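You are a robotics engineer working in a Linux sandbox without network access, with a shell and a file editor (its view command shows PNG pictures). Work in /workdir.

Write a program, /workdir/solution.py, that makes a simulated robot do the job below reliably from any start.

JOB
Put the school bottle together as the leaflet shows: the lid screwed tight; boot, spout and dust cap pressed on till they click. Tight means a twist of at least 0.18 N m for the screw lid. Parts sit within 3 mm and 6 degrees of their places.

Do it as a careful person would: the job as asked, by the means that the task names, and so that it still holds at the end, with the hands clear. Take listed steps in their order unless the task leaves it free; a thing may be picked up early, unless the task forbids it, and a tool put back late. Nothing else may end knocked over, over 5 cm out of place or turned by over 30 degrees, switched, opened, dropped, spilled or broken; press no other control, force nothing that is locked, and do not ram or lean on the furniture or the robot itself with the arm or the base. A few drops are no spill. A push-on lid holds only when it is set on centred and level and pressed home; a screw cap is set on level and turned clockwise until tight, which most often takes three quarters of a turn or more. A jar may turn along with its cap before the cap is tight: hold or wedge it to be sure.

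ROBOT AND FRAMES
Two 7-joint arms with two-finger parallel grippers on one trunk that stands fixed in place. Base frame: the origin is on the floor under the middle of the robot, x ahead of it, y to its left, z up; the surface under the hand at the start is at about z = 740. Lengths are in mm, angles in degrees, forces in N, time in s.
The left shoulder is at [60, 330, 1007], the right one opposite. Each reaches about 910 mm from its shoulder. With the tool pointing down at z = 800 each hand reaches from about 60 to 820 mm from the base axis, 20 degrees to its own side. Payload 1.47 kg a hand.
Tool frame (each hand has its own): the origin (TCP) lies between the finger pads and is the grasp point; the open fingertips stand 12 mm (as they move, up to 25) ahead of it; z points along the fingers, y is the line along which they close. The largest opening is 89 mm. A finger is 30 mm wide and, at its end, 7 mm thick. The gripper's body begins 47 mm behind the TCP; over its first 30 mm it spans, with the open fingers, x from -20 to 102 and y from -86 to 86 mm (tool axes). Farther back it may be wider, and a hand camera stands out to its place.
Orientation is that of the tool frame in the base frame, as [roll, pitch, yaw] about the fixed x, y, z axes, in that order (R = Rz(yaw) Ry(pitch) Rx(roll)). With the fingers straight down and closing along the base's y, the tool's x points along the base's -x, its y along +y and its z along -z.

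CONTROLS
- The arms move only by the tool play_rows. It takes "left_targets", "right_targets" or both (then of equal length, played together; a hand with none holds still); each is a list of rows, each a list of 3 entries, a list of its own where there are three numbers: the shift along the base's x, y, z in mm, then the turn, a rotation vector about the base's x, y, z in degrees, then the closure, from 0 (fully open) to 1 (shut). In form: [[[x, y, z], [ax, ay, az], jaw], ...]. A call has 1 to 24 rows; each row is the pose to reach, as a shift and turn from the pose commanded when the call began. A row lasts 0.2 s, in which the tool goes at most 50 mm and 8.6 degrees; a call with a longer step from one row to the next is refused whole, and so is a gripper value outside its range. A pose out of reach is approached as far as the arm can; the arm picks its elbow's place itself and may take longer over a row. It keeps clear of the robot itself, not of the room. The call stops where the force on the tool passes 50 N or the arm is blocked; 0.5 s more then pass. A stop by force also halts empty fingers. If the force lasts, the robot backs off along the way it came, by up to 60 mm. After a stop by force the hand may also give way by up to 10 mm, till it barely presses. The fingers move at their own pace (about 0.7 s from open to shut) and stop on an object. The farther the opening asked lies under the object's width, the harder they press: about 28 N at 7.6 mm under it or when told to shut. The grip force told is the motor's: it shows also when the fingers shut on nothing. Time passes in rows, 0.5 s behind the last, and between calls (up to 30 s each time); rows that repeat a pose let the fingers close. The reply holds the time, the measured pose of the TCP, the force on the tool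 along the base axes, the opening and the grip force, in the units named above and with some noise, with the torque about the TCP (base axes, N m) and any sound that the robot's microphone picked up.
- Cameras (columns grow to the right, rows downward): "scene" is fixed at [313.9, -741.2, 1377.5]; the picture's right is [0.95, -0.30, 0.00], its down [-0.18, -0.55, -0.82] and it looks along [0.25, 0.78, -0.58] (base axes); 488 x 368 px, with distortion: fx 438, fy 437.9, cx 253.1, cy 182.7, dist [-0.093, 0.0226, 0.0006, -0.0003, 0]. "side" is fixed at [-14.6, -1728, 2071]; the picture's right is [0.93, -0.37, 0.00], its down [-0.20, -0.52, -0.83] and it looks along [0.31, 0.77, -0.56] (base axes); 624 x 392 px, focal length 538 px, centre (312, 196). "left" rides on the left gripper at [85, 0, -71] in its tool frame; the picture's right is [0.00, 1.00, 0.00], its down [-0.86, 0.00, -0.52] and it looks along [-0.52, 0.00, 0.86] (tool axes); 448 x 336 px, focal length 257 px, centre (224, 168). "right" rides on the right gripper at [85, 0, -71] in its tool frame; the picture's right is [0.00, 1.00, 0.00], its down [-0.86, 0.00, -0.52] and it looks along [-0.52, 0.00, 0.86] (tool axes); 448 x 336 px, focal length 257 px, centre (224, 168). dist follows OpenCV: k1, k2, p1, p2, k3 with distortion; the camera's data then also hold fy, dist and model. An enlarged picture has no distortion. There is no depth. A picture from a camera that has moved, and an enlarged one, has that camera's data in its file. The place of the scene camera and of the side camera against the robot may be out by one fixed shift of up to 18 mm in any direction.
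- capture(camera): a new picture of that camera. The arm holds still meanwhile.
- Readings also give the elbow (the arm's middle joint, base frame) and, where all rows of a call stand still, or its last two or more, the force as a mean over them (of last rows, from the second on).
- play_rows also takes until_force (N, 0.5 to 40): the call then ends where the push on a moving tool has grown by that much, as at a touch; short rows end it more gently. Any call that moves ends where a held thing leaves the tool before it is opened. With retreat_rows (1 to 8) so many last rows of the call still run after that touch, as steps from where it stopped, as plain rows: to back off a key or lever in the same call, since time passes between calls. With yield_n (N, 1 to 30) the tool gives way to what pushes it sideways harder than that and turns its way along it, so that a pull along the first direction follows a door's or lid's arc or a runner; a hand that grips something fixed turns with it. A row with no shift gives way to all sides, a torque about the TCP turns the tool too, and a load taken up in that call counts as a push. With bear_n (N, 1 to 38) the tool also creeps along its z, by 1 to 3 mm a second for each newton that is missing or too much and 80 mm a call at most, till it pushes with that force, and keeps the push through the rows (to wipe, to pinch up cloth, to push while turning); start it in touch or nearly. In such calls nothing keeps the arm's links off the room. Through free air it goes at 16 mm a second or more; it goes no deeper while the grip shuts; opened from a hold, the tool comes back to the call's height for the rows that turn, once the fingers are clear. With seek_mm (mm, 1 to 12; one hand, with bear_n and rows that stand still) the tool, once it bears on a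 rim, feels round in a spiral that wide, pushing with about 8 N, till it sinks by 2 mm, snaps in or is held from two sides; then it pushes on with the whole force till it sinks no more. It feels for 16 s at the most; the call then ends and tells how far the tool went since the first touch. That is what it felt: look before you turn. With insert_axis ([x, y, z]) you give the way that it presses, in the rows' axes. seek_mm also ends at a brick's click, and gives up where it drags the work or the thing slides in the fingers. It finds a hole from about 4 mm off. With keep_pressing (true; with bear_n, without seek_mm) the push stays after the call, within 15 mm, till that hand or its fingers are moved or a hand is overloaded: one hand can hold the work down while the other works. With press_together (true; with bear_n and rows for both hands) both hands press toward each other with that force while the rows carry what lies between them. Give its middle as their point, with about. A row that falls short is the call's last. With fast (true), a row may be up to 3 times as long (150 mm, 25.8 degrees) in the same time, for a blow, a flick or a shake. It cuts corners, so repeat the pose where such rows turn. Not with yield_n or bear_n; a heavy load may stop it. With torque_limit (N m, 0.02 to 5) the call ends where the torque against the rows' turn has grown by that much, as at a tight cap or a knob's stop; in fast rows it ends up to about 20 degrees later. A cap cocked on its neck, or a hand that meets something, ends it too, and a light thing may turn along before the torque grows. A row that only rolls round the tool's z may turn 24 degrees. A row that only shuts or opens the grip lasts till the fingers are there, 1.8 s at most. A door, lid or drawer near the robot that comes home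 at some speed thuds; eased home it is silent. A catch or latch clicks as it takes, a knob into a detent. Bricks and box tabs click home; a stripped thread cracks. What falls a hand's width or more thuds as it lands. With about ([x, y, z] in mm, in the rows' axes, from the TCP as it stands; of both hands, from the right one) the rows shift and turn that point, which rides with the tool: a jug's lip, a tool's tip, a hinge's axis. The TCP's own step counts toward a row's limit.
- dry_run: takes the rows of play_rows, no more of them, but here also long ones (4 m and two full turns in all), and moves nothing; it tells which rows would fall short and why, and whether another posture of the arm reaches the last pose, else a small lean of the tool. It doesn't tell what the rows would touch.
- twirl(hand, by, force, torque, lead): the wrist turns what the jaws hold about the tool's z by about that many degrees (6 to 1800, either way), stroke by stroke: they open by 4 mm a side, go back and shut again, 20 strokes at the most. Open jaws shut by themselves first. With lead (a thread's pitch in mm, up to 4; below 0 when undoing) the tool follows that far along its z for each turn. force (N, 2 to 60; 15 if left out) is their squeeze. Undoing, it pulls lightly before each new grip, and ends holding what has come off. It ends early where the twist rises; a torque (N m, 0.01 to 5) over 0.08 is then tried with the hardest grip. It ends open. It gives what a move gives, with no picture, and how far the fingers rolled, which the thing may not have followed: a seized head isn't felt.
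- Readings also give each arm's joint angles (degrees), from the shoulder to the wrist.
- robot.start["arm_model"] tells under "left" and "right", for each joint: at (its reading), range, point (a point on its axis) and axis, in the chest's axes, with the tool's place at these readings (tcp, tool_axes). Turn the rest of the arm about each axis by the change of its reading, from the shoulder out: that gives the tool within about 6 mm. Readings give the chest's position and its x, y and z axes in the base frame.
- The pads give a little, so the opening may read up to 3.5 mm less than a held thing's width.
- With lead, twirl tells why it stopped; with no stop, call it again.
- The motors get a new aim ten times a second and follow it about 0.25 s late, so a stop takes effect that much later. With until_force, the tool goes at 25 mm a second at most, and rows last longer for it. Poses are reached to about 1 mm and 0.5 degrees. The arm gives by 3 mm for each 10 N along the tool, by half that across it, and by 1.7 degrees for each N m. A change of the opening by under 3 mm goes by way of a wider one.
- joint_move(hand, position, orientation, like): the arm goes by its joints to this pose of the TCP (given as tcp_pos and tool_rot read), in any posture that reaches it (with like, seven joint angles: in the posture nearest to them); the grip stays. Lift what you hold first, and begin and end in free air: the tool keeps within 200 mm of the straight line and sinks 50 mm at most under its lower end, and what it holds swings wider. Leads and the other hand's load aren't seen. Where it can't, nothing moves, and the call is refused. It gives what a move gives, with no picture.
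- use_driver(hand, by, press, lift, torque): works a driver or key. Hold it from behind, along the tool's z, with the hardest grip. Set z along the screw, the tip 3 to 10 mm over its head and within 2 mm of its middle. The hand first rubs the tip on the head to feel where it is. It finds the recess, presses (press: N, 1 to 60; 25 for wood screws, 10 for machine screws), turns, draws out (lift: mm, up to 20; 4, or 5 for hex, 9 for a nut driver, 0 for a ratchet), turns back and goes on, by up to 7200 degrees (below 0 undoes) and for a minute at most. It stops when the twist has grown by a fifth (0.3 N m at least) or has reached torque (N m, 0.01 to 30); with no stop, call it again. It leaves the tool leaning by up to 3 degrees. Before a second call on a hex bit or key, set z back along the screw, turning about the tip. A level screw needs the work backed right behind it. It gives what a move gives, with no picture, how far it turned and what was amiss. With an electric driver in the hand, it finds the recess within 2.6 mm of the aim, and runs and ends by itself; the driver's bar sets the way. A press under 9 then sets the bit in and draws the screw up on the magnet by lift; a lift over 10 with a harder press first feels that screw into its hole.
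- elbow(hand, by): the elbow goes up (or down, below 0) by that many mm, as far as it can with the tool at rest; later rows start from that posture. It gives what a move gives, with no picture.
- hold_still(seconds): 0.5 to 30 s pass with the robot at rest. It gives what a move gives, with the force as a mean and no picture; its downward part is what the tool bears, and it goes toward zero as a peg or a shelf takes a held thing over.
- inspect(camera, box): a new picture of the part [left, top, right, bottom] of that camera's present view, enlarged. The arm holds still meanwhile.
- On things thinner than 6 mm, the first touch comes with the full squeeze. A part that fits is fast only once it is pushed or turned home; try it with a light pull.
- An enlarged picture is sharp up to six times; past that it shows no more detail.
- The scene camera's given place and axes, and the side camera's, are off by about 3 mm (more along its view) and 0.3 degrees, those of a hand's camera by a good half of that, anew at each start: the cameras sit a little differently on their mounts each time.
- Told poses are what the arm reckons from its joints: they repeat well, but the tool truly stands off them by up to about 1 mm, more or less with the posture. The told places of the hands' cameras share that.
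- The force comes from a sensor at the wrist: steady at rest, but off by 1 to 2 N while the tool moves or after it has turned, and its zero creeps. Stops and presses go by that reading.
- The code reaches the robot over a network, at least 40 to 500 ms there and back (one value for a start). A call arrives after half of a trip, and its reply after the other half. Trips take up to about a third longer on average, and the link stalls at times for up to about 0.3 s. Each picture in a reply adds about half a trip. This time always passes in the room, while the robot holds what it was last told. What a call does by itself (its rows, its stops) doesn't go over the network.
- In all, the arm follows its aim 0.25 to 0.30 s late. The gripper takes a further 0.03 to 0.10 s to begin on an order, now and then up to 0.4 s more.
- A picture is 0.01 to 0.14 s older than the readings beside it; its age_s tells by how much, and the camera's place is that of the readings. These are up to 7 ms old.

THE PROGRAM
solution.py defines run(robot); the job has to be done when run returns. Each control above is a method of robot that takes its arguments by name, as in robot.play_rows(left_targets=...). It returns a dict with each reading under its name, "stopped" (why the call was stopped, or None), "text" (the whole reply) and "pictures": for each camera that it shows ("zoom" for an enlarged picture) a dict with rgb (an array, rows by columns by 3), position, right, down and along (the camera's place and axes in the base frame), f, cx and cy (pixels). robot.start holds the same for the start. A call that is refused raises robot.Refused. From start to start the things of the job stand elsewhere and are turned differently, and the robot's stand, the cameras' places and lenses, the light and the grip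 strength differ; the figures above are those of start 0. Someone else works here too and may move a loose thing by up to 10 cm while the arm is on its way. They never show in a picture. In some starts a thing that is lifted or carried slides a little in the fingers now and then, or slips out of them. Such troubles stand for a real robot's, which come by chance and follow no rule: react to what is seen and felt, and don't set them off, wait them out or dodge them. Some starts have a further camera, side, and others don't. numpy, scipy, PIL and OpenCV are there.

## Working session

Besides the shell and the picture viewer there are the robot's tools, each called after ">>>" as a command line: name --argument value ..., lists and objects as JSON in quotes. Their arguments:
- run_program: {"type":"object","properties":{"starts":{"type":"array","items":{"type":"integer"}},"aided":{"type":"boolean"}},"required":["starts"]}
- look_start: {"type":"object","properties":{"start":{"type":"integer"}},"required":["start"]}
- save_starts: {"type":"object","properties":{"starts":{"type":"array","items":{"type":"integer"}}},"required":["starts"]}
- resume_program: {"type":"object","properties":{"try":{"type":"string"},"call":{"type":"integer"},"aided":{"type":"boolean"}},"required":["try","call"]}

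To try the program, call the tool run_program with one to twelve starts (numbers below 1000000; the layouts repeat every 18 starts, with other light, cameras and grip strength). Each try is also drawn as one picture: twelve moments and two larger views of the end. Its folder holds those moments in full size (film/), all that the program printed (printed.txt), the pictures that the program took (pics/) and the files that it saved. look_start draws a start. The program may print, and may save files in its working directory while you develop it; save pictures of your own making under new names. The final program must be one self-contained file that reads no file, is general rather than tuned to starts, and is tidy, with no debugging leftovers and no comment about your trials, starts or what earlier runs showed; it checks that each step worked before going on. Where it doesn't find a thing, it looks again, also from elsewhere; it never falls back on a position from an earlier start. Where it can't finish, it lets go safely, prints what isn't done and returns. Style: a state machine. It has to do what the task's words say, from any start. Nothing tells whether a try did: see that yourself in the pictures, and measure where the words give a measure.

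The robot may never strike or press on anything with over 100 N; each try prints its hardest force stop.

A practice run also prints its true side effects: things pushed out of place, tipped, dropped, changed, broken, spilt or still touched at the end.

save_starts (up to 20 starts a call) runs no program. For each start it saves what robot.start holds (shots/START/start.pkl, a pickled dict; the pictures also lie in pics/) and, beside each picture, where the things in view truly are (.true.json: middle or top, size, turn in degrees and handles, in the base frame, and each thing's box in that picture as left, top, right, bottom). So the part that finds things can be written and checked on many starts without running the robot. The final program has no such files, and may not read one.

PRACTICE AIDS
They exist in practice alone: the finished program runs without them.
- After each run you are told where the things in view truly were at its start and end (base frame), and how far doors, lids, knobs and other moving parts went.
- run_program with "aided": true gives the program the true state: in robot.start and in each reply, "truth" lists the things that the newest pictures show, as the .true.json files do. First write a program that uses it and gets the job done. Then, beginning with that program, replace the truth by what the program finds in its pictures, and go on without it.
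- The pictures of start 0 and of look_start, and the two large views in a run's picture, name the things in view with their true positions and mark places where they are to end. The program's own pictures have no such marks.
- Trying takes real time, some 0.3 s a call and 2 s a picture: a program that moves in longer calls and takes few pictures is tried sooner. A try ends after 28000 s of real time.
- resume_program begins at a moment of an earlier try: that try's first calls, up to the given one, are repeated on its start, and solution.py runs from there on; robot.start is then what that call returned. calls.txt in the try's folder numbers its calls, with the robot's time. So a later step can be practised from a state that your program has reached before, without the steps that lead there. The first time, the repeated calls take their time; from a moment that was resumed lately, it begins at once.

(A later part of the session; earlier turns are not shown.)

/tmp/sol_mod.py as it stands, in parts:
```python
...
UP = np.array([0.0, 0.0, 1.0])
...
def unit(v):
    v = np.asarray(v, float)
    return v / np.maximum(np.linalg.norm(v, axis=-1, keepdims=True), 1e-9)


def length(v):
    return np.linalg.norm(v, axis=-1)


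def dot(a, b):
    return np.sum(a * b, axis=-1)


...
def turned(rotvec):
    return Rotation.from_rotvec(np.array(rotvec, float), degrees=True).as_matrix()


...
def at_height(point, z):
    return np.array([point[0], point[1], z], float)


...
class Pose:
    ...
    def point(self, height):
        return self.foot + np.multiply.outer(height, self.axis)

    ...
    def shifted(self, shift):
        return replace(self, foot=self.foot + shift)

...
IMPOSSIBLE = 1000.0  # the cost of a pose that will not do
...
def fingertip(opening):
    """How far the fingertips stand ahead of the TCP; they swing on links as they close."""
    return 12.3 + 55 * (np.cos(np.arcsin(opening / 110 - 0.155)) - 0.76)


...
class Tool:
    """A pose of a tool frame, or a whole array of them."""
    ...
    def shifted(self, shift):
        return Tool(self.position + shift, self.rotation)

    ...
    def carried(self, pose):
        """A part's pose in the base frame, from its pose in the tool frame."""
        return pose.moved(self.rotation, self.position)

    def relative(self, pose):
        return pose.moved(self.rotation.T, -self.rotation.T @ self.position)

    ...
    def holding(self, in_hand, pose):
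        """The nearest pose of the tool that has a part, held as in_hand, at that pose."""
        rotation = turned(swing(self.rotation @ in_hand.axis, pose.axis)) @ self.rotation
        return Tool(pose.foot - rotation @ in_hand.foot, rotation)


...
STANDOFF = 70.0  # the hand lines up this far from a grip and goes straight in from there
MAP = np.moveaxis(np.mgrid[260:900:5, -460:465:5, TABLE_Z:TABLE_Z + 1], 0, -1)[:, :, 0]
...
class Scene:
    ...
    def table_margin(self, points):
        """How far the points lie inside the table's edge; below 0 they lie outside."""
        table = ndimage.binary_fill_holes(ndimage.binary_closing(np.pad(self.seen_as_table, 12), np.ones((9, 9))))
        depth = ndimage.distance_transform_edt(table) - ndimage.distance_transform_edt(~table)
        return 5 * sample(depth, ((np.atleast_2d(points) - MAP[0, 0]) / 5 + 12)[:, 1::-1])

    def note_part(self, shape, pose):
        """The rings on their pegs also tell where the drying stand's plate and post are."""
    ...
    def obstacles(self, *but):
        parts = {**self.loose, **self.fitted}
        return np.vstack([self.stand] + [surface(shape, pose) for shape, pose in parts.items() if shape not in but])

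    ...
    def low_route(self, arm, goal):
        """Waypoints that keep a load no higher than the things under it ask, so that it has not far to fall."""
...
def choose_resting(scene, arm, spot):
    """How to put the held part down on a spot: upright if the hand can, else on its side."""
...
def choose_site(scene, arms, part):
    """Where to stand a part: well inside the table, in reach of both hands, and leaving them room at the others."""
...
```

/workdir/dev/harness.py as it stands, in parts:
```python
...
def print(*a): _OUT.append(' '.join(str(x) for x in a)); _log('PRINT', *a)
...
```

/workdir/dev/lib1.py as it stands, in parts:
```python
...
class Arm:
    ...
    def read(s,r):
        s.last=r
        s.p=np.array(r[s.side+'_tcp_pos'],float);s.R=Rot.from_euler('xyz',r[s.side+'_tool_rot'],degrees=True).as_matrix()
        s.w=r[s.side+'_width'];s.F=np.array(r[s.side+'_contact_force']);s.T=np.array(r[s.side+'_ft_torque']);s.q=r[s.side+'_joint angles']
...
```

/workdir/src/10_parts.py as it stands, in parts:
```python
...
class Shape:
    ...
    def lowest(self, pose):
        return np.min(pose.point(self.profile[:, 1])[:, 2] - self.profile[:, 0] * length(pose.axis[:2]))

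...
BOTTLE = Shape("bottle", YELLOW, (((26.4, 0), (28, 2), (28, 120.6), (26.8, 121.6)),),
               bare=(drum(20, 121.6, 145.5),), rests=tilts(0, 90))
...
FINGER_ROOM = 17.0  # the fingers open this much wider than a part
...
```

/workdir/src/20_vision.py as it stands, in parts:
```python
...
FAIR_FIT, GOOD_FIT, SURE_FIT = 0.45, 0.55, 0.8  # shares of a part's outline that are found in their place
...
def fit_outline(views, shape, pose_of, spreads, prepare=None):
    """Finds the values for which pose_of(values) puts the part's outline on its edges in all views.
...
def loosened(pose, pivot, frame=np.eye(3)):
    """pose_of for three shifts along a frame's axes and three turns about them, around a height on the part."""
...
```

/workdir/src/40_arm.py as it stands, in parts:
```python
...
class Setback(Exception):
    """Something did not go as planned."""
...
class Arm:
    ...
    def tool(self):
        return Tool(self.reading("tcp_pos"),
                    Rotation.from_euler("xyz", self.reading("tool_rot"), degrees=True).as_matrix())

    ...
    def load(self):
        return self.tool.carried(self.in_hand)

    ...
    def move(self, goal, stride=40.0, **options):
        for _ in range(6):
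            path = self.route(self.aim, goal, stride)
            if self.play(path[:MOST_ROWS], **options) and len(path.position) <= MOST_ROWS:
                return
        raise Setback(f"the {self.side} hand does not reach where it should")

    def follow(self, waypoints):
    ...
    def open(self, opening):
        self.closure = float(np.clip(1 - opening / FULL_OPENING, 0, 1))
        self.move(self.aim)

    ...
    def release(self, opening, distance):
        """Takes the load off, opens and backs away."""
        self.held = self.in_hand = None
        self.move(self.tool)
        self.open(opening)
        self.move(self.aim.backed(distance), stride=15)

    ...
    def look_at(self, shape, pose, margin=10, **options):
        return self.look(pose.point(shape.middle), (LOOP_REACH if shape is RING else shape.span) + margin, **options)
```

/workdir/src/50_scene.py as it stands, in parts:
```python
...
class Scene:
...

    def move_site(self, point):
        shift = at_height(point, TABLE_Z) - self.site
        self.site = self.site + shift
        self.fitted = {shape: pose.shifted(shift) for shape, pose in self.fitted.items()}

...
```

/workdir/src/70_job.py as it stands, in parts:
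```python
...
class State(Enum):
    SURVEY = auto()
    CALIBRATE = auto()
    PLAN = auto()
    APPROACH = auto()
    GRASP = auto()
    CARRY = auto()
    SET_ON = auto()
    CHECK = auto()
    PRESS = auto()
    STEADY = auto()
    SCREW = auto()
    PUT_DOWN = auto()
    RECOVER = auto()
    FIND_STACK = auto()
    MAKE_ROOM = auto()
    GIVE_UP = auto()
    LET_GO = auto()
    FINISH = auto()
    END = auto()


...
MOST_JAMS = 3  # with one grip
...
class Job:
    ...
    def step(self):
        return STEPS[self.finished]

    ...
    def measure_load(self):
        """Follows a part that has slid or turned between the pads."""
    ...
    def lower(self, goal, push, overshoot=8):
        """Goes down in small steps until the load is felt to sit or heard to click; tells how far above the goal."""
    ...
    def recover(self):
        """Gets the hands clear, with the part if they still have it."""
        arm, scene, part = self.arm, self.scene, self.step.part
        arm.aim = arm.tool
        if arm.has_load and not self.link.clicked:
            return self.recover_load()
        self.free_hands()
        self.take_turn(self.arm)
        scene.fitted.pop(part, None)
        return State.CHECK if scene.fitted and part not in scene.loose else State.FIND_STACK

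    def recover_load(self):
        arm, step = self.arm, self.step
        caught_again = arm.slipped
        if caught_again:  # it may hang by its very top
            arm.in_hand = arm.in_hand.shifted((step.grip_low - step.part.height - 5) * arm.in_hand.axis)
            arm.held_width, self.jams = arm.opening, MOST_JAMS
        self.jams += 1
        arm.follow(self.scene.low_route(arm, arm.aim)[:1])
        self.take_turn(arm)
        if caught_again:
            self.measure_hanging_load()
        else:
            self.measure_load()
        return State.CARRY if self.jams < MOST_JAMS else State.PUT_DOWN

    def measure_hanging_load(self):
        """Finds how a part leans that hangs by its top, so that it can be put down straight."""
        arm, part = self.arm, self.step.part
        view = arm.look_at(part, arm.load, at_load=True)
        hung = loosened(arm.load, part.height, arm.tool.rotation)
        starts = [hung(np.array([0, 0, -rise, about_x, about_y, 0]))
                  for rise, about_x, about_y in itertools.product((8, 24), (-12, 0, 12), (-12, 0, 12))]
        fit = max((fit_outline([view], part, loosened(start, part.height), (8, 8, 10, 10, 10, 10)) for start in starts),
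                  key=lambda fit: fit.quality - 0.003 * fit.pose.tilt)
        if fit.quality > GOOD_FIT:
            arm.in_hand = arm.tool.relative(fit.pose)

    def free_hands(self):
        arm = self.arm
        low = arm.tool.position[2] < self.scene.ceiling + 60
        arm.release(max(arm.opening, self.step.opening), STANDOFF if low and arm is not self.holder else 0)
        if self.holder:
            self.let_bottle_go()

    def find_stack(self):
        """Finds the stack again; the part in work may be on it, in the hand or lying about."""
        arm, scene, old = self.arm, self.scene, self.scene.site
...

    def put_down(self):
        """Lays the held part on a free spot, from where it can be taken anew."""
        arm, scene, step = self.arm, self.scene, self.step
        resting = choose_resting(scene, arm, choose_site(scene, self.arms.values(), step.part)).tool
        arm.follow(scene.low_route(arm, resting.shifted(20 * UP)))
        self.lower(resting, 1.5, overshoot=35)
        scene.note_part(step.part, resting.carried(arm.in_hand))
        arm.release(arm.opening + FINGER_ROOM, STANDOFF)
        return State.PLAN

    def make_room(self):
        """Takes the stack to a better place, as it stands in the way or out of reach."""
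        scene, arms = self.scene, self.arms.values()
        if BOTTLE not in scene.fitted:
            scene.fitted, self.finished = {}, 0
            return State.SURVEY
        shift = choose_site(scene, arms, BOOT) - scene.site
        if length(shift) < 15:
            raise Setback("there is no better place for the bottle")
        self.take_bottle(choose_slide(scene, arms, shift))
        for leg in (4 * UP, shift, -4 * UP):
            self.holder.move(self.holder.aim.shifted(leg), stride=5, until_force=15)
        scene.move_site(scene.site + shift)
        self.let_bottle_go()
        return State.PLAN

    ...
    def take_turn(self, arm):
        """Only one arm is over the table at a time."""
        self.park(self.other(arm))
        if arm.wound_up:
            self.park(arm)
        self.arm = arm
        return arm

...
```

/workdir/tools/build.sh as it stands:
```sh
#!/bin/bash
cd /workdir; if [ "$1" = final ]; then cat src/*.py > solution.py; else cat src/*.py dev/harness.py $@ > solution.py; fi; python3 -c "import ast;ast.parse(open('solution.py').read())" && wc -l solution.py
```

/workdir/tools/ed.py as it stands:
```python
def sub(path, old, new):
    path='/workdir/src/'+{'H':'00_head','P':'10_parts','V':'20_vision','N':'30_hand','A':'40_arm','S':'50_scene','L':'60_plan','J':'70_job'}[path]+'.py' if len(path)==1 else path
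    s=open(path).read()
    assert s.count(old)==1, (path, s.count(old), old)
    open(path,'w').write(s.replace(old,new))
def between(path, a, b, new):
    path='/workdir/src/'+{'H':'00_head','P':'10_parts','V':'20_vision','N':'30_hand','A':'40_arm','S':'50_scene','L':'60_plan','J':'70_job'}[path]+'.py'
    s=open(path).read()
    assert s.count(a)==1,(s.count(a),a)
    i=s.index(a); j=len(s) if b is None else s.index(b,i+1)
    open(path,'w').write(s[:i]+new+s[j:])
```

```bash
cd /workdir; cat tools/after.sh; show(){ sed -n '/^GRASP bottle/,$p' runs/038_start$1/log.txt | sed -E 's/ g [0-9.]+ F/ F/; s/ Tz [-0-9.]+//; s/,//g; s/  +/ /g' | awk '/play_1 /{n++; last=$0; if(n<=2)print; next} {if(n>2)print "  ..."n": "last; n=0; print}' | cut -c1-210 | head -$2; }; show 0 95
```

```text
#!/bin/bash
# after.sh run_start pattern n [regex]: state lines, prints and fits after the first match
d=/workdir/runs/$(printf %03d ${1%_*})_start${1#*_}; echo "== $1"
sed -n "/$2/,\$p" $d/log.txt | grep -E "${4:-^[A-Z]|fit}" | head -$3 | sed 's/^ *//; s/  */ /g; s/ d \[[^]]*\]//; s/ Tz [-0-9.]* q \[[-0-9, ]*\]//; s/, / /g' | cut -c1-150
GRASP bottle right #78 t119.4
 #79 t121.1 r play_1 [470.2 7.4 922.6] [-179.8 -0.1 -59.8] w 72.9 F [-0.3 0.1 0.4] q [37 13 1 107 0 58 99]
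 #80 t124.3 r play_12 [470.5 7.2 864.7] [-179.7 -0.1 -59.9] w 72.9 F [0.1 -0.2 0.0] q [37 18 1 111 0 50 100]
 fit58 #82 bottle q0.75 n179 at [470. 6.9 812.3] tilt 0.0 d [-0.1 -0.1 -0.1 0. -0. -0. ] err [-0. -0.1 -0.7] true tilt 0
 #83 t126.9 r play_1 [470.3 7.3 859.4] [-179.8 -0.1 -59.9] w 72.9 F [0.1 -0.2 -0.1] q [37 18 1 111 -1 49 100]
 #84 t128.8 r play_1 [470.3 7.3 859.5] [-179.6 -0.1 -59.9] w 56.1 F [-0.2 -0.3 -0.2] q [37 18 1 111 -1 49 100]
 #85 t130.6 r play_5 [470.2 6.9 885.8] [-179.6 -0.1 -59.9] w 56.1 F [0.0 0.0 -1.5] q [37 16 1 110 0 53 99]
 #86 t132.4 r play_5 [470.3 7.1 859.4] [-179.7 -0.1 -59.9] w 56.1 F [0.1 -0.1 -1.0] q [37 18 1 111 -1 49 100]
 #87 t133.6 r play_1 [470.3 7.1 859.5] [-179.7 -0.1 -59.9] w 75.6 F [-0.2 0.0 0.0] q [37 18 1 111 -1 49 100]
 #88 t135.0 r play_2 [467.9 11.0 891.7] [-179.8 -14.3 -59.9] w 75.6 F [0.4 0.1 -0.1] q [45 18 0 105 -15 60 113]
 #89 t136.9 r play_1 [467.7 11.1 891.4] [-179.9 -14.3 -59.8] w 42.0 F [-0.1 0.1 -0.1] q [45 18 0 105 -15 60 113]
 #90 t138.9 r play_6 [467.5 10.9 921.7] [-179.9 -14.3 -59.8] w 42.0 F [0.0 0.2 -1.0] q [45 16 0 103 -15 64 112]
 #91 t140.1 r play_2 [469.7 6.9 922.1] [-179.8 -0.3 -59.7] w 42.0 F [-0.3 0.1 -1.5] q [38 13 0 107 0 58 99]
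PRINT CARRY: dev slip
RECOVER bottle right #91 t140.1
 #92 t141.2 r play_1 [470.0 6.8 930.8] [-179.7 -0.4 -59.8] w 42.0 F [0.4 -0.2 -1.4] q [38 13 0 106 0 59 99]
 fit59 #94 bottle q0.37 n181 at [456.7 28.8 838. ] tilt 22.8 d [ 1. -1.9 -6.5 14.5 -3.6 -4.4] err [ -6.3 9.8 -15. ] true tilt 14
 fit60 #94 bottle q0.38 n180 at [456.7 28.9 837.9] tilt 22.8 d [ 1. -1.9 -6.6 25. 2.2 -4.6] err [ -6.3 9.9 -15.1] true tilt 14
 fit61 #94 bottle q0.36 n183 at [456.8 28.8 838. ] tilt 22.6 d [ 0.8 -1.8 -6.3 35.4 7.8 -4.8] err [ -6.2 9.8 -15. ] true tilt 14
 fit62 #94 bottle q0.43 n176 at [460.8 23.5 835.7] tilt 15.3 d [-0. 0.1 -5.6 3.1 1.9 0. ] err [ -2.2 4.5 -17.3] true tilt 14
 fit63 #94 bottle q0.21 n175 at [468.1 20. 832.8] tilt 9.1 d [-3.4 1.9 -6.9 9.2 -0.6 0.1] err [ 5.1 1. -20.2] true tilt 14
 fit64 #94 bottle q0.40 n178 at [457.6 26.3 837.9] tilt 19.8 d [ 0.9 -1. -5.2 27. 17.4 -0.2] err [ -5.4 7.3 -15.1] true tilt 14
 fit65 #94 bottle q0.36 n181 at [456.8 28.9 838. ] tilt 22.7 d [ 0.8 -1.9 -6.5 3.4 15.3 4.8] err [ -6.2 9.9 -15. ] true tilt 14
 fit66 #94 bottle q0.36 n180 at [456.8 28.9 838. ] tilt 22.7 d [ 0.8 -1.9 -6.5 13.6 21.6 4.9] err [ -6.2 9.9 -15. ] true tilt 14
 fit67 #94 bottle q0.34 n175 at [462.2 25.3 835.4] tilt 16.0 d [-1.9 -0.4 -6.2 19.3 21.5 4.1] err [ -0.8 6.3 -17.6] true tilt 14
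 fit68 #94 bottle q0.38 n176 at [459.6 25.3 849. ] tilt 22.4 d [ 4. -5. -11.2 14.1 -3.7 -4.3] err [-3.4 6.3 -4. ] true tilt 14
 fit69 #94 bottle q0.24 n176 at [457.2 24.5 842.1] tilt 17.7 d [ 4.6 4.5 -16.1 16.3 4.2 -3.4] err [ -5.8 5.5 -10.9] true tilt 14
 fit70 #94 bottle q0.18 n175 at [457.7 16. 848.1] tilt 13.5 d [ 4.3 6.8 -8.7 18.1 9. -3.9] err [-5.3 -3. -4.9] true tilt 14
 fit71 #94 bottle q0.41 n175 at [463.5 18.9 854.4] tilt 13.9 d [ 2.1 -3. -2.6 1.8 1.3 0.1] err [ 0.5 -0.1 1.4] true tilt 14
 fit72 #94 bottle q0.39 n176 at [459.7 25.2 849. ] tilt 22.3 d [ 3.9 -5. -11.2 19.1 12. 0.1] err [-3.3 6.2 -4. ] true tilt 14
 fit73 #94 bottle q0.40 n174 at [463.8 18.4 856.1] tilt 13.8 d [ 2.3 -3.3 -0.8 22.4 13.3 0.1] err [ 0.8 -0.6 3.1] true tilt 14
 fit74 #94 bottle q0.36 n176 at [460.1 24.6 851.2] tilt 22.0 d [ 3.8 -5.5 -8.9 2.7 15. 4.6] err [-2.9 5.6 -1.8] true tilt 14
 fit75 #94 bottle q0.22 n180 at [464.8 20.5 854.1] tilt 15.4 d [ 1.2 -4.4 -3.3 8.5 15.6 3.2] err [1.8 1.5 1.1] true tilt 14
 fit76 #94 bottle q0.15 n178 at [475.8 17.5 843.9] tilt 13.3 d [ -8. 1.1 -12.9 11.6 5.9 3.1] err [12.8 -1.5 -9.1] true tilt 14
PUT_DOWN bottle right #94 t142.4
 #95 t145.4 r play_4 [510.6 10.4 932.4] [-180.0 0.0 -60.2] w 42.0 F [0.0 0.0 -1.5] q [37 19 0 97 0 63 97]
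 #96 t146.4 r play_1 [509.7 9.7 930.3] [-180.0 0.0 -60.2] w 42.0 F [0.1 -0.4 -1.0] q [37 19 0 97 0 62 97]
 #97 t147.4 r play_1 [510.0 10.7 928.8] [-180.0 -0.1 -59.7] w 42.0 F [0.0 -0.1 -1.3] q [37 19 0 97 0 62 96]
  ...26:  #121 t171.3 r play_1 [510.6 10.1 894.1] [179.8 0.1 -59.7] w 59.2 F [0.2 -0.2 0.1] q [37 22 0 100 0 57 96]
 #122 t173.1 r play_5 [510.8 10.4 964.8] [179.8 0.1 -59.7] w 59.2 F [0.1 -0.1 0.2] q [36 18 0 93 0 68 96]
PLAN bottle right #122 t173.1
APPROACH bottle right #122 t173.1
 #123 t174.4 r play_1 [510.8 10.5 964.9] [179.8 0.1 -59.7] w 73.3 F [-0.1 0.0 0.0] q [36 18 0 93 0 68 96]
 #124 t175.5 r play_1 [509.7 10.2 929.1] [179.8 0.0 -60.2] w 73.3 F [0.2 -0.2 0.0] q [36 19 0 97 0 62 97]
 #125 settled by 0.7
 fit77 #126 bottle q0.75 n178 at [492.8 38.4 812.4] tilt 0.0 d [-17.2 28.4 -0.4 0. -0. 0. ] err [ 0.8 0.4 -0.6] true tilt 0
PLAN bottle right #126 t176.7
APPROACH bottle right #126 t176.7
 #127 t178.1 r play_1 [509.9 10.1 929.7] [179.8 0.1 -60.2] w 73.3 F [0.1 -0.2 -0.2] q [36 19 0 97 0 62 97]
 #128 t179.3 r play_1 [492.8 38.7 929.7] [-179.8 -0.3 -59.9] w 73.3 F [-0.2 0.1 0.0] q [39 20 1 96 0 62 100]
 #129 settled by 0.5
 fit78 #130 bottle q0.65 n173 at [492.7 38.3 812.4] tilt 0.0 d [-0.1 -0.1 0. 0. -0. -0. ] err [ 0.7 0.3 -0.6] true tilt 0
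 fit79 #130 bottle q0.65 n174 at [492.7 38.3 812.5] tilt 0.0 d [-1. 1.6 -0.3 0. -0. 0. ] err [ 0.7 0.3 -0.5] true tilt 0
 fit80 #130 bottle q0.16 n249 at [474.9 56.9 768. ] tilt 89.1 d [-1.3 0.8 -0. -0.5 -0.7 2.8] err [-17.1 18.9 -45. ] true tilt 0
 fit81 #130 bottle q0.20 n211 at [479.7 51.5 767.7] tilt 90.7 d [ 3.9 -5.3 -0.3 -0.4 -0.5 -1.2] err [-12.3 13.5 -45.3] true tilt 0
GRASP bottle right #130 t180.5
 #131 t182.1 r play_1 [492.5 37.7 922.7] [-179.8 -0.3 -59.9] w 73.3 F [-0.1 -0.2 -0.4] q [39 20 1 97 0 61 100]
 #132 t185.3 r play_12 [492.8 38.0 864.4] [-179.8 -0.3 -59.9] w 73.3 F [0.1 0.3 0.7] q [39 24 1 101 -1 53 101]
 fit82 #134 bottle q0.76 n178 at [492.5 38.2 812.2] tilt 0.0 d [-0.2 -0.1 -0.3 0. -0. -0. ] err [ 0.5 0.2 -0.8] true tilt 0
 #135 t187.9 r play_1 [492.7 37.8 859.3] [-179.8 -0.3 -59.9] w 73.3 F [-0.1 0.3 0.6] q [39 25 1 102 -1 52 101]
 #136 t189.9 r play_1 [492.6 37.9 859.2] [-179.8 -0.3 -59.9] w 56.1 F [-0.1 0.1 0.5] q [39 25 1 102 -1 52 101]
 #137 t191.6 r play_5 [492.4 38.2 885.2] [-179.8 -0.3 -59.9] w 56.1 F [0.4 0.1 -0.7] q [39 23 1 100 0 56 101]
 #138 t193.4 r play_5 [492.4 37.4 859.3] [-179.8 -0.3 -60.0] w 56.1 F [-0.1 -0.6 0.9] q [39 25 1 102 -1 52 101]
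 #139 t194.6 r play_1 [492.5 37.4 859.2] [179.8 0.0 -60.0] w 75.2 F [0.0 0.0 0.1] q [39 25 1 101 0 53 100]
 #140 t195.9 r play_2 [495.3 34.3 892.6] [-179.8 13.0 -59.9] w 75.6 F [0.0 0.2 0.2] q [31 21 5 102 13 55 88]
 #141 t197.9 r play_1 [495.1 34.6 892.6] [-179.8 13.0 -59.9] w 42.0 F [0.0 0.3 0.3] q [31 21 5 102 13 55 88]
 #142 t199.9 r play_6 [494.6 34.4 921.5] [-179.8 13.0 -59.9] w 42.0 F [0.2 -0.2 -0.7] q [31 19 5 100 13 59 89]
 #143 t201.1 r play_2 [493.5 37.7 921.9] [-180.0 -0.1 -60.1] w 42.0 F [0.4 -0.1 -0.8] q [38 21 2 97 -1 62 101]
PRINT CARRY: dev slip
RECOVER bottle right #143 t201.1
 #144 t202.2 r play_1 [492.8 37.9 930.3] [-179.8 -0.1 -59.9] w 42.0 F [0.0 0.2 -1.2] q [38 20 2 96 -1 62 101]
 fit83 #146 bottle q0.40 n177 at [482.3 42.2 842.5] tilt 22.6 d [ 12. -12.9 -1.8 8.5 2. -2.3] err [-16.7 17.2 -9.5] true tilt 13
 fit84 #146 bottle q0.39 n185 at [491.3 32.6 836.9] tilt 7.6 d [ 7.7 -8.8 -2.4 8.1 -3.2 -1.2] err [ -7.7 7.6 -15.1] true tilt 13
 fit85 #146 bottle q0.37 n172 at [495.3 32.4 841.4] tilt 2.6 d [ 5. -8.1 2.7 17.9 -2.5 -0.7] err [ -3.7 7.4 -10.6] true tilt 13
 fit86 #146 bottle q0.42 n172 at [497.7 36. 839.6] tilt 6.1 d [ 2.5 -9.6 0.5 -4.9 -7.9 -1. ] err [ -1.3 11. -12.4] true tilt 13
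 fit87 #146 bottle q0.38 n172 at [495.3 32.5 840. ] tilt 2.8 d [ 5.2 -8.3 1.3 1.7 2.1 0. ] err [ -3.7 7.5 -12. ] true tilt 13
 fit88 #146 bottle q0.69 n180 at [499.9 24.6 844.3] tilt 11.7 d [ 0.2 -0.6 4.1 -0.2 0.5 -0.1] err [ 0.9 -0.4 -7.7] true tilt 13
 fit89 #146 bottle q0.39 n175 at [494.7 47.7 843.7] tilt 20.8 d [ 3.7 -16.3 0.2 4. 5.3 1.9] err [-4.3 22.7 -8.3] true tilt 13
 fit90 #146 bottle q0.43 n176 at [495.1 39.7 834.4] tilt 14.7 d [ 6.8 -16.5 -6.7 7.9 13.6 3. ] err [ -3.9 14.7 -17.6] true tilt 13
 fit91 #146 bottle q0.35 n171 at [498.9 30.2 841.1] tilt 4.5 d [ 1.3 -5.2 2.2 1.8 12.6 -0.3] err [ -0.1 5.2 -10.9] true tilt 13
 fit92 #146 bottle q0.38 n169 at [483. 43.2 858. ] tilt 17.1 d [ 8.4 -6.6 0. 4.3 -1.8 -1.5] err [-16. 18.2 6. ] true tilt 13
 fit93 #146 bottle q0.28 n172 at [494.4 34.1 843.8] tilt 12.1 d [ 10.2 -17. -12.5 15.6 -3.6 -2.5] err [-4.6 9.1 -8.2] true tilt 13
 fit94 #146 bottle q0.69 n179 at [499.9 24.5 844.9] tilt 11.8 d [ 0.4 -0.6 -11.3 5.7 -9.5 2.3] err [ 0.9 -0.5 -7.1] true tilt 13
 fit95 #146 bottle q0.33 n173 at [497.9 30.5 856.9] tilt 3.1 d [ 1.4 -7.8 2.1 -10.6 -9. -0.6] err [-1.1 5.5 4.9] true tilt 13
 fit96 #146 bottle q0.33 n170 at [497.5 31.1 859.4] tilt 3.3 d [ 0.8 -6.3 4.6 -1. -3.2 -0. ] err [-1.5 6.1 7.4] true tilt 13
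 fit97 #146 bottle q0.69 n178 at [499.9 24.6 845.3] tilt 11.9 d [ 0.3 -0.4 -10.9 -0.4 0.5 -0.1] err [ 0.9 -0.4 -6.7] true tilt 13
 fit98 #146 bottle q0.34 n177 at [493.7 48.2 859.6] tilt 15.3 d [ 1.1 -9.2 2.3 -1.4 4.3 1.2] err [-5.3 23.2 7.6] true tilt 13
 fit99 #146 bottle q0.37 n173 at [497.8 34.3 844.6] tilt 5.8 d [ 2.5 -10.8 -10.5 -0.9 8.3 0.8] err [-1.2 9.3 -7.4] true tilt 13
 fit100 #146 bottle q0.70 n179 at [499.9 24.6 845.3] tilt 11.8 d [ 0.3 -0.6 -10.9 -6. 10.7 -2.6] err [ 0.9 -0.4 -6.7] true tilt 13
PUT_DOWN bottle right #146 t203.4
 #147 t206.7 r play_5 [509.4 7.5 919.1] [-179.4 11.7 -79.7] w 41.6 F [0.0 0.1 -0.7] q [32 16 1 106 12 53 105]
 #148 t207.7 r play_1 [510.4 7.4 917.6] [-179.4 11.7 -79.7] w 41.6 F [0.3 0.2 -1.1] q [32 16 1 105 12 53 105]
 #149 t208.7 r play_1 [510.0 7.7 915.3] [-179.4 11.7 -80.2] w 41.6 F [0.3 0.1 -1.1] q [32 16 1 106 12 52 106]
  ...18:  #165 t224.7 r play_1 [509.5 7.2 893.1] [-179.3 11.7 -79.7] w 58.0 F [0.1 0.0 0.3] q [32 18 1 107 13 49 105]
 #166 t226.5 r play_5 [511.1 -6.9 962.3] [-179.3 11.7 -79.7] w 58.0 F [0.1 0.2 0.4] q [31 12 0 103 12 59 105]
```

```bash
cd /workdir; cat > tools/show.py <<'EOF'
import sys,re
run,pat,n=sys.argv[1],sys.argv[2],int(sys.argv[3]); back=int(sys.argv[4]) if len(sys.argv)>4 else 0
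a,b=run.split('_'); L=open(f'/workdir/runs/{int(a):03d}_start{b}/log.txt').read().split('\n')
L=[l for l in L if 'settled' not in l]
out=[];i=0
while i<len(L):
    l=L[i];j=i+1
    if l.startswith('  fit'):
        key=l.split()[1]
        while j<len(L) and L[j].startswith('  fit') and L[j].split()[1]==key: j+=1
        l=max(L[i:j],key=lambda x:float(re.search(r' q(\d\.\d+)',x)[1])); l=re.sub(r' d \[.*?\]','',l)
    elif 'play_1 ' in l and '!!' not in l:
        while j<len(L) and 'play_1 ' in L[j] and '!!' not in L[j]: j+=1
        if j-i>4: out.append(l); l=f' ..{j-i-2}.. '+L[j-3]; j-=2
        else: j=i+1
        if j-i>1: out.append(l); out.append(L[j]); l=L[j+1]; j+=2
    out.append(l);i=j
k=next(i for i,l in enumerate(out) if re.search(pat,l))
for l in out[max(k-back,0):k+n]:
    l=re.sub(r' t\d+\.\d','',l);l=re.sub(r' g [\d.]+ F',' F',l);l=re.sub(r' Tz [-\d.]+','',l).replace(',','').replace('play_','')
    if '-q' not in sys.argv: l=re.sub(r' q \[.*?\]','',l)
    print(re.sub(' +',' ',l).strip()[:170])
EOF
python3 tools/show.py 38_0 "PRINT GRASP: the bottle has" 26 18
```

```text
#147 r 5 [509.4 7.5 919.1] [-179.4 11.7 -79.7] w 41.6 F [0.0 0.1 -0.7]
#148 r 1 [510.4 7.4 917.6] [-179.4 11.7 -79.7] w 41.6 F [0.3 0.2 -1.1]
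..16.. #163 r 1 [510.4 7.0 893.1] [-179.5 11.7 -79.7] w 41.6 F [-0.2 -0.5 3.3]
#164 r 1 [509.5 7.2 893.1] [-179.3 11.7 -79.7] w 41.6 F [0.5 -0.2 0.9]
#165 r 1 [509.5 7.2 893.1] [-179.3 11.7 -79.7] w 58.0 F [0.1 0.0 0.3]
#166 r 5 [511.1 -6.9 962.3] [-179.3 11.7 -79.7] w 58.0 F [0.1 0.2 0.4]
PLAN bottle right #166
APPROACH bottle right #166
#167 r 1 [511.0 -6.7 962.1] [-179.3 11.7 -79.7] w 73.3 F [0.2 0.1 0.4]
#168 r 2 [510.9 10.1 930.1] [179.9 0.2 -69.7] w 73.3 F [0.4 -0.2 0.3]
fit101 #170 bottle q0.63 n174 at [510.8 9.9 812.4] tilt 0.0 err [ 0.8 0.9 -0.6] true tilt 0
GRASP bottle right #170
#171 r 1 [511.7 10.0 922.6] [179.8 0.2 -69.7] w 73.3 F [0.3 0.4 0.2]
#172 r 12 [511.5 9.7 864.6] [179.8 0.2 -69.7] w 73.3 F [0.3 0.0 -0.2]
fit102 #174 bottle q0.78 n179 at [510.4 10.1 812.2] tilt 0.0 err [ 0.4 1.1 -0.8] true tilt 0
#175 r 1 [510.6 10.4 859.4] [179.8 0.2 -69.7] w 73.3 F [0.0 -0.1 -0.2]
#176 r 1 [510.6 10.1 859.5] [179.9 0.2 -69.7] w 55.6 F [0.1 -0.1 0.0]
#177 r 5 [511.1 10.1 886.4] [179.9 0.2 -69.7] w 44.7 F [0.1 0.3 -0.1]
PRINT GRASP: the bottle has slipped
RECOVER bottle right #177
#178 r 2 [510.4 9.6 932.8] [179.9 0.2 -69.7] w 41.2 F [0.2 -0.1 -1.4]
PRINT RECOVER: the bottle has slipped
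RECOVER bottle right #178
#179 r 2 [510.4 9.6 988.5] [179.9 -0.1 -69.7] w 41.2 F [0.1 0.0 -1.9]
fit106 #181 bottle q0.62 n214 at [502.2 23.9 852.8] tilt 20.3 err [ -8.8 14.9 -63.2] true tilt 0
PUT_DOWN bottle right #181
#182 r 6 [485.0 29.4 967.7] [-175.5 -20.3 -51.0] w 41.2 F [0.0 0.2 -0.9]
#183 r 1 [484.5 29.9 965.3] [-175.6 -20.2 -51.0] w 41.2 F [0.0 0.1 -1.0]
..33.. #215 r 1 [484.5 29.2 913.4] [-175.4 -20.1 -50.8] w 41.2 F [-0.1 0.1 -0.9]
#216 r 1 [484.8 29.1 912.4] [-175.4 -20.1 -50.9] w 41.2 F [0.2 0.3 -1.2]
#217 r 1 [484.7 29.1 911.0] [-176.1 -19.9 -50.6] w 41.2 F [-0.1 0.5 -0.9]
PRINT PUT_DOWN: nothing is felt under the bottle
RECOVER bottle right #217
#218 r 2 [484.6 29.8 983.3] [-175.9 -19.9 -50.7] w 41.2 F [0.0 0.2 -1.4]
fit121 #220 bottle q0.63 n204 at [507.5 10.8 852. ] tilt 0.5 err [ 2.5 -2.2 -62. ] true tilt 20
PUT_DOWN bottle right #220
#221 r 3 [487.2 28.1 963.6] [-175.4 -19.6 -50.9] w 41.2 F [0.0 0.5 -1.3]
#222 r 1 [487.2 27.7 962.1] [-175.5 -19.6 -50.8] w 41.2 F [0.1 0.5 -1.3]
..33.. #254 r 1 [487.5 27.8 910.3] [-175.3 -19.3 -50.9] w 41.2 F [-0.1 0.2 -1.0]
#255 r 1 [486.3 28.3 909.1] [-175.8 -19.5 -50.7] w 41.2 F [0.1 0.2 -0.8]
#256 r 1 [487.2 26.5 907.7] [-175.8 -19.5 -50.8] w 41.2 F [0.2 0.0 -1.1]
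PRINT PUT_DOWN: nothing is felt under the bottle
RECOVER bottle right #256
#257 r 2 [486.8 27.3 979.4] [-175.4 -19.4 -50.8] w 41.2 F [0.3 0.3 -1.2]
```

```bash
cd /workdir; python3 tools/show.py 38_4 "PRINT CARRY: the right hand does not" 4 16 -q; echo; python3 tools/show.py 38_3 "PRINT GRASP: the bottle has" 10 4
```

```text
fit88 #125 bottle q0.70 n184 at [ 752.1 -250.9 811.9] tilt 0.0 err [ 0.1 0.1 -1.1] true tilt 0
GRASP bottle right #125
#126 r 1 [747.0 -250.0 923.2] [179.8 -3.8 -10.3] w 72.9 F [-0.2 -0.3 0.1] q [-12 52 39 55 -32 77 30]
#127 r 12 [751.2 -250.8 864.5] [179.8 -3.8 -10.3] w 72.9 F [0.1 0.0 0.2] q [-14 56 40 59 -36 71 32]
fit89 #129 bottle q0.81 n170 at [ 752. -250.5 811.8] tilt 0.0 err [-0. 0.5 -1.2] true tilt 0
#130 r 1 [751.3 -250.2 860.2] [179.8 -3.8 -10.3] w 72.9 F [0.1 0.2 0.1] q [-14 56 40 60 -36 70 32]
#131 r 1 [751.2 -250.1 860.4] [-179.8 -4.1 -10.2] w 55.5 F [0.1 0.1 0.1] q [-14 56 40 61 -36 69 32]
#132 r 5 [750.6 -250.0 885.8] [-179.9 -4.0 -10.2] w 55.5 F [0.1 0.0 -1.1] q [-13 54 40 59 -35 73 31]
#133 r 5 [751.4 -250.7 860.4] [-179.8 -4.1 -10.2] w 55.5 F [-0.1 -0.3 0.1] q [-14 55 39 61 -35 69 32]
#134 r 1 [750.7 -249.7 860.6] [-179.9 -4.1 -10.2] w 75.1 F [0.1 -0.1 0.0] q [-14 55 39 61 -35 69 32]
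#135 r 2 [753.4 -250.8 879.0] [-179.8 3.6 -10.2] w 75.1 F [0.2 -0.1 0.1] q [-1 70 34 24 -30 92 22] !! right hand out of reach approached as far as the arm can: row 2 (row
#136 r 1 [753.2 -250.7 879.1] [-179.9 3.6 -10.2] w 75.1 F [0.2 -0.1 -0.1] q [-1 69 34 24 -30 92 22] !! right hand out of reach approached as far as the arm can: row 1 (ro
#137 r 1 [751.6 -251.6 880.4] [179.9 3.9 -10.2] w 75.1 F [0.3 0.1 -0.1] q [0 70 34 23 -30 93 22] !! right hand out of reach approached as far as the arm can: row 1 (row 1
#138 r 1 [751.4 -251.5 880.2] [179.8 3.9 -10.2] w 75.1 F [0.2 0.0 0.0] q [0 70 34 23 -30 93 22] !! right hand out of reach approached as far as the arm can: row 1 (row 1:
#139 r 1 [751.4 -251.6 880.2] [179.8 3.9 -10.2] w 75.1 F [0.2 0.0 0.1] q [0 70 34 23 -30 93 22] !! right hand out of reach approached as far as the arm can: row 1 (row 1:
#140 r 1 [751.4 -251.5 880.2] [179.8 3.9 -10.2] w 75.1 F [0.2 0.0 0.0] q [0 70 34 23 -30 93 22] !! right hand out of reach approached as far as the arm can: row 1 (row 1:
PRINT CARRY: the right hand does not reach where it should
RECOVER bottle right #140
#141 r 1 [751.4 -251.5 880.2] [179.8 3.9 -10.2] w 75.1 F [0.3 -0.1 0.0] q [0 70 34 23 -30 93 22]
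#142 r 1 [751.4 -251.6 880.2] [179.8 3.9 -10.2] w 75.1 F [0.3 -0.2 0.1] q [0 70 34 23 -30 93 22]

fit57 #80 bottle q0.66 n178 at [606.7 -64.5 811.8] tilt 0.0 err [ 0.7 -1.5 -1.2] true tilt 0
#81 r 1 [606.9 -64.1 858.6] [179.8 0.0 -70.2] w 72.8 F [0.0 -0.1 0.0]
#82 r 1 [607.1 -64.0 858.9] [179.9 0.1 -70.2] w 56.1 F [0.3 0.0 0.2]
#83 r 5 [607.3 -64.2 885.8] [-180.0 0.1 -70.1] w 41.9 F [-0.6 -0.7 2.2]
PRINT GRASP: the bottle has slipped
RECOVER bottle right #83
#84 r 2 [606.6 -64.0 932.8] [-180.0 0.1 -70.0] w 42.5 F [0.3 0.2 -0.6]
fit66 #86 bottle q0.12 n177 at [611.7 -80.8 843.1] tilt 13.4 err [-66.3 32.2 75.1] true tilt 90
PUT_DOWN bottle right #86
#87 r 10 [606.5 -63.8 932.8] [-179.9 0.1 -70.0] w 0.0 F [-0.1 -0.2 0.0] !! stopped in row 1 (right hand): the held thing left the tool; the commanded pose is now the meas
PRINT PUT_DOWN: stopped in row 1 (right hand): the held thing left the tool
RECOVER bottle right #87
#88 r 1 [606.6 -63.7 933.1] [-179.9 0.1 -70.0] w 0.0 F [-0.2 -0.4 -0.2]
#89 r 1 [606.5 -63.7 933.1] [-179.9 0.1 -70.0] w 73.2 F [0.0 0.1 -0.3]
```

```bash
cd /workdir/tools; cat > e.py <<'EOF'
from ed import *
between('J',"    def recover_load(self):","    def free_hands(self):",'''    def recover_load(self):
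        arm = self.arm
        self.jams += 1
        arm.follow(self.scene.low_route(arm, arm.aim)[:1])
        self.take_turn(arm)
        self.measure_load()
        return State.CARRY if self.jams < MOST_JAMS else State.PUT_DOWN

    def rescue(self):
        """A part that the fingers have caught again is barely held. The tall bottle is stood up right there."""
        arm, part = self.arm, self.step.part
        arm.held_width, self.jams = arm.opening, MOST_JAMS
        self.measure_hanging_load()
        top = arm.load.point(part.height)
        spot = self.scene.free_spot(top, part.radius + 18)
        if part is not BOTTLE or arm.load.tilt > 30 or length((spot - top)[:2]) > 30:
            return State.PUT_DOWN
        resting = arm.tool.holding(arm.in_hand, Pose(spot, UP))
        arm.move(Tool(at_height(resting.position, arm.tool.position[2] + 4), resting.rotation), stride=5)
        return self.leave_on_table(resting)

    def measure_hanging_load(self):
        """Finds how a part hangs that has slid down the fingers; if that doesn't show, it counts as hanging lowest."""
        arm, part = self.arm, self.step.part
        tips_at = dot(fingertip(arm.opening) * UP - arm.in_hand.foot, arm.in_hand.axis)
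        arm.in_hand = arm.in_hand.shifted((tips_at - part.height - 5) * arm.in_hand.axis)
        view = arm.look_at(part, arm.load, at_load=True)
        hung = loosened(arm.load, part.height, arm.tool.rotation)
        starts = [hung(np.array([0, 0, -rise, about_x, about_y, 0]))
                  for rise, about_x, about_y in itertools.product((8, 24), (-12, 0, 12), (-12, 0, 12))]
        fit = max((fit_outline([view], part, loosened(start, part.height), (8, 8, 10, 10, 10, 10)) for start in starts),
                  key=lambda fit: fit.quality - 0.003 * (fit.pose.tilt + length(fit.values[:2])))
        if fit.quality > GOOD_FIT:
            arm.in_hand = arm.tool.relative(fit.pose)

''')
sub('J','''            return self.recover_load()
''','''            return State.RESCUE if arm.slipped else self.recover_load()
''')
sub('J',"    RECOVER = auto()\n","    RECOVER = auto()\n    RESCUE = auto()\n")
between('J',"    def put_down(self):","    def make_room(self):",'''    def put_down(self):
        """Lays the held part on a free spot, from where it can be taken anew."""
        arm, scene = self.arm, self.scene
        resting = choose_resting(scene, arm, choose_site(scene, self.arms.values(), arm.held)).tool
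        arm.follow(scene.low_route(arm, resting.shifted(20 * UP)))
        return self.leave_on_table(resting)

    def leave_on_table(self, resting):
        arm = self.arm
        self.lower(resting, 1.5, overshoot=35)
        self.scene.note_part(arm.held, resting.carried(arm.in_hand))
        arm.release(arm.opening + FINGER_ROOM, STANDOFF)
        return State.PLAN

''')
sub('S','''    def move_site(self, point):''','''    def free_spot(self, point, radius):
        """The spot of bare table, with that much room round it, that is nearest to a point."""
        spots = MAP.reshape(-1, 3)
        room = np.minimum(KDTree(self.obstacles()[:, :2]).query(spots[:, :2])[0], self.table_margin(spots))
        return spots[np.argmin(length((spots - point)[:, :2]) + IMPOSSIBLE * (room < radius))]

    def move_site(self, point):''')
EOF
python3 e.py; cd ..; tools/build.sh final; python3 tools/lint.py; python3 tools/show.py 38_3 "PRINT CARRY: the right hand does not" 1 30 -q | cut -c1-150;  python3 tools/show.py 38_3 "PRINT SET_ON: the bottle stops" 16 18
```

```text
1851 solution.py
never loaded: ['_', '__getitem__', '__init__']
triple blanks 0
[(1294, '    def run(self):'), (1850, 'def run(robot):'), (1851, '    Job(robot).run()')]
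fit92 #108 lid q0.98 n170 at [586.2 34. 760.5] tilt 0.0 err [ 1.2 0. -0.5] true tilt 0
fit100 #109 spout q0.88 n156 at [ 470.8 -111.7 754. ] tilt 86.3 err [ 0.8 -1.7 -1. ] true tilt 0
fit103 #110 dust cap q0.98 n244 at [ 556.9 -148.6 763.8] tilt 0.0 err [ 1.9 -0.6 -0.2] true tilt 0
#111 l 9 [300.6 469.8 1079.8] [-179.8 0.1 129.9] w 88.7 F [2.6 -1.5 -0.2] q [-42 -39 8 131 5 87 93]
#112 r 1 [300.4 -469.0 1080.5] [179.6 0.1 -130.4] w 88.7 F [-0.2 0.4 -0.2] q [-22 -39 -5 131 -3 87 104]
#113 r 8 [519.4 -270.7 1099.5] [-179.9 0.1 -90.2] w 88.7 F [0.0 0.2 0.1] q [-6 -2 13 98 0 84 96]
fit107 #116 carry ring q0.68 n154 at [ 503.6 -261.7 761.4] tilt 0.0 err [ 0.6 -1.7 -0.6] true tilt 0
fit110 #117 straw q0.91 n173 at [ 480.9 -352.4 753.4] tilt 82.7 err [-0.1 -1.4 0.4] true tilt 83
fit111 #118 sealing ring q0.99 n118 at [ 578.5 -262. 759.6] tilt 0.0 err [ 0.5 -2. -0.4] true tilt 0
PLAN bottle right #118
APPROACH bottle right #118
#119 r 1 [519.3 -270.6 1099.6] [-179.8 0.1 -89.6] w 72.8 F [-0.1 0.2 -0.1] q [-6 -2 13 98 0 84 96]
#120 r 21 [647.8 -180.1 935.9] [179.9 -0.2 76.3] w 72.8 F [-0.1 0.0 0.4] q [-5 30 26 84 -13 68 -53]
#121 r 11 [715.6 -132.9 851.9] [179.9 -0.2 163.2] w 72.8 F [-0.1 0.8 -0.1] q [-1 56 35 58 -29 73 -134]
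fit113 #123 bottle q0.83 n108 at [ 674.8 -123.7 768.9] tilt 90.0 err [-0.2 -1.7 0.9] true tilt 90
GRASP bottle right #123
#124 r 1 [716.2 -136.8 841.5] [-180.0 -0.2 163.0] w 72.8 F [-0.2 0.1 0.2] q [-1 56 34 59 -29 72 -133]
#125 r 12 [716.2 -136.1 783.3] [-180.0 -0.3 163.0] w 72.8 F [0.0 0.4 0.1] q [-1 60 33 61 -31 65 -133]
fit114 #127 bottle q0.74 n96 at [ 674.8 -123.9 768.6] tilt 91.2 err [-0.2 -1.9 0.6] true tilt 90
#128 r 1 [714.2 -135.6 779.4] [180.0 -1.0 163.0] w 72.8 F [-0.3 0.0 -0.1] q [-1 61 33 61 -31 66 -133]
#129 r 1 [713.9 -135.7 779.2] [-179.9 -1.2 163.1] w 55.5 F [-0.7 0.3 0.3] q [-1 61 33 61 -31 66 -133]
#130 r 5 [714.0 -135.9 805.2] [-179.9 -1.2 163.1] w 55.5 F [0.1 0.1 -1.3] q [-1 59 33 60 -30 69 -133]
#131 r 5 [714.0 -135.9 779.3] [-179.9 -1.2 163.1] w 55.5 F [-0.1 -0.2 -0.9] q [-1 61 33 61 -30 66 -133]
#132 r 1 [714.0 -135.9 779.4] [-179.9 -1.2 163.0] w 75.3 F [-0.2 0.1 -0.1] q [-1 61 32 61 -30 66 -133]
#133 r 2 [716.3 -136.3 800.3] [-179.9 -10.4 162.7] w 75.3 F [-0.2 0.5 0.0] q [8 76 30 24 -23 90 -142] !! right hand out of reach approached as far as 
#134 r 1 [715.0 -137.4 800.5] [-179.7 -10.6 162.7] w 75.3 F [0.5 0.3 0.1] q [8 75 29 25 -22 90 -142] !! right hand out of reach approached as far as t
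#135 r 1 [715.4 -137.3 801.2] [-179.8 -10.5 162.7] w 75.3 F [0.3 0.0 0.0] q [8 76 29 24 -22 90 -142] !! right hand out of reach approached as far as t
#136 r 1 [715.4 -137.3 801.2] [-179.8 -10.5 162.7] w 75.3 F [0.3 0.3 -0.1] q [8 76 29 24 -22 90 -142] !! right hand out of reach approached as far as 
#137 r 1 [714.8 -136.5 802.1] [-179.7 -10.6 162.7] w 75.3 F [0.2 0.3 -0.1] q [8 76 28 24 -21 91 -143] !! right hand out of reach approached as far as 
#138 r 1 [714.7 -137.0 801.8] [-179.7 -10.6 162.7] w 75.3 F [-0.2 0.0 -0.2] q [8 76 28 24 -21 91 -143] !! right hand out of reach approached as far as
PRINT CARRY: the right hand does not reach where it should
GRASP bottle right #271
#272 r 1 [510.3 -8.0 831.5] [-179.8 29.8 -9.5] w 71.9 F [0.5 -0.6 0.6]
#273 r 12 [481.6 -2.5 781.4] [-179.8 29.8 -9.4] w 72.5 F [-0.3 0.0 0.1]
fit197 #275 bottle q0.84 n173 at [430.2 5.9 768. ] tilt 90.0 err [-0.8 -0.1 0. ] true tilt 90
#276 r 1 [478.3 -1.9 778.1] [-179.8 29.9 -9.5] w 71.9 F [-0.5 -0.1 -0.2]
#277 r 1 [478.5 -2.5 777.9] [179.9 30.2 -9.6] w 55.2 F [-0.1 0.1 0.1]
#278 r 5 [478.6 -2.6 803.8] [179.9 30.1 -9.6] w 55.2 F [-0.4 0.2 -1.6]
CARRY bottle right #278
#279 r 10 [445.2 93.4 840.6] [179.9 0.0 10.0] w 55.2 F [-0.4 -0.1 -0.9]
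fit198 #281 boot q1.00 n167 at [489.8 101. 753. ] tilt 0.0 err [ 1.8 -2. 0. ] true tilt 0
SET_ON bottle right #281
#282 r 17 [489.4 91.4 908.7] [-179.5 -59.7 89.6] w 54.9 F [-0.7 0.8 -1.3]
fit199 #284 bottle q0.80 n176 at [489.7 103.4 861.4] tilt 1.1 err [ 0.7 -1.6 -0.6] true tilt 3
#285 r 5 [489.4 89.7 892.1] [179.7 -58.6 90.3] w 54.9 F [0.0 -0.1 -0.8]
#286 r 1 [489.3 89.8 890.9] [179.6 -58.6 90.4] w 54.9 F [-0.3 0.4 -0.8]
..5.. #290 r 1 [489.4 90.7 883.7] [179.7 -58.6 90.3] w 54.9 F [-1.0 -0.5 1.7]
#291 r 1 [489.4 90.5 883.4] [179.7 -58.7 90.4] w 54.9 F [-1.5 -1.5 5.8]
#292 r 1 [489.4 90.4 883.2] [179.7 -58.7 90.4] w 54.9 F [-2.3 -2.1 7.5]
PRINT SET_ON: the bottle stops 17 mm above its place
RECOVER bottle right #292
#293 r 2 [489.7 89.5 941.9] [179.8 -58.7 89.8] w 54.9 F [-0.3 -0.2 -1.1]
fit207 #295 bottle q0.84 n175 at [490.2 100.9 894.2] tilt 0.2 err [ 1.2 -2.1 0.2] true tilt 1
CARRY bottle right #295
#296 r 16 [532.1 85.6 836.7] [179.8 -0.2 159.4] w 54.9 F [-0.2 0.5 -0.8]
fit215 #298 boot q1.00 n166 at [489.7 101.9 753. ] tilt 0.0 err [ 1.7 -1.1 0. ] true tilt 0
SET_ON bottle right #298
#299 r 17 [490.1 91.0 904.3] [-179.6 -58.8 89.5] w 54.9 F [-0.1 0.2 -0.6]
fit216 #301 bottle q0.81 n177 at [490.6 101.1 855.4] tilt 0.2 err [ 1.6 -1.9 -0.6] true tilt 1
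#302 r 5 [490.3 90.5 888.3] [-179.6 -58.8 89.4] w 54.9 F [-0.5 0.1 -1.0]
PRINT SET_ON: something keeps the right hand off its aim
RECOVER bottle right #302
#303 r 2 [489.4 90.5 943.7] [-179.5 -58.7 89.4] w 54.9 F [-0.3 -0.2 -2.0]
fit224 #305 bottle q0.82 n176 at [490. 102. 895.6] tilt 0.2 err [ 1. -1. -0.4] true tilt 1
CARRY bottle right #305
```

```bash
cd /workdir; cat > dev/x6.py <<'EOF'

# dev: leave the bottle hanging by its neck, three ways; stop after the bottle step
_carry6 = Job.carry; _n6 = [0]
def _c6(self):
    arm = self.arm
    if self.step.part is BOTTLE and _n6[0] < 3 and arm.load.tilt < 5:
        _n6[0] += 1
        arm.move(arm.aim.shifted(-26 * UP), stride=6)
        held, arm.held = arm.held, None
        arm.open(75)
        ang = (0, 14, -13)[_n6[0] - 1]
        t = arm.aim.shifted((28, 33, 38)[_n6[0] - 1] * UP); tip = t.position + 20 * t.z
        R = turned(t.rotation @ [0, ang, 0])
        arm.move(Tool(tip + R @ (t.position - tip), R @ t.rotation)); arm.open(0)
        if ang:
            arm.move(arm.aim.shifted(16 * UP), stride=6); arm.move(t.shifted(16 * UP))
        if ang < 0:
            d = at_height(self.scene.site - t.position, 0)
            arm.move(arm.aim.shifted(unit(d) * (length(d) - 75)), stride=5, until_force=5)
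        arm.held = held
        raise Setback('dev slip')
    return _carry6(self)
Job.carry = _c6
_adv6 = Job.advance
def _a6(self):
    s = _adv6(self)
    return State.FINISH if self.finished >= 2 else s
Job.advance = _a6
EOF
tools/build.sh dev/x6.py
```

```text
1938 solution.py
```

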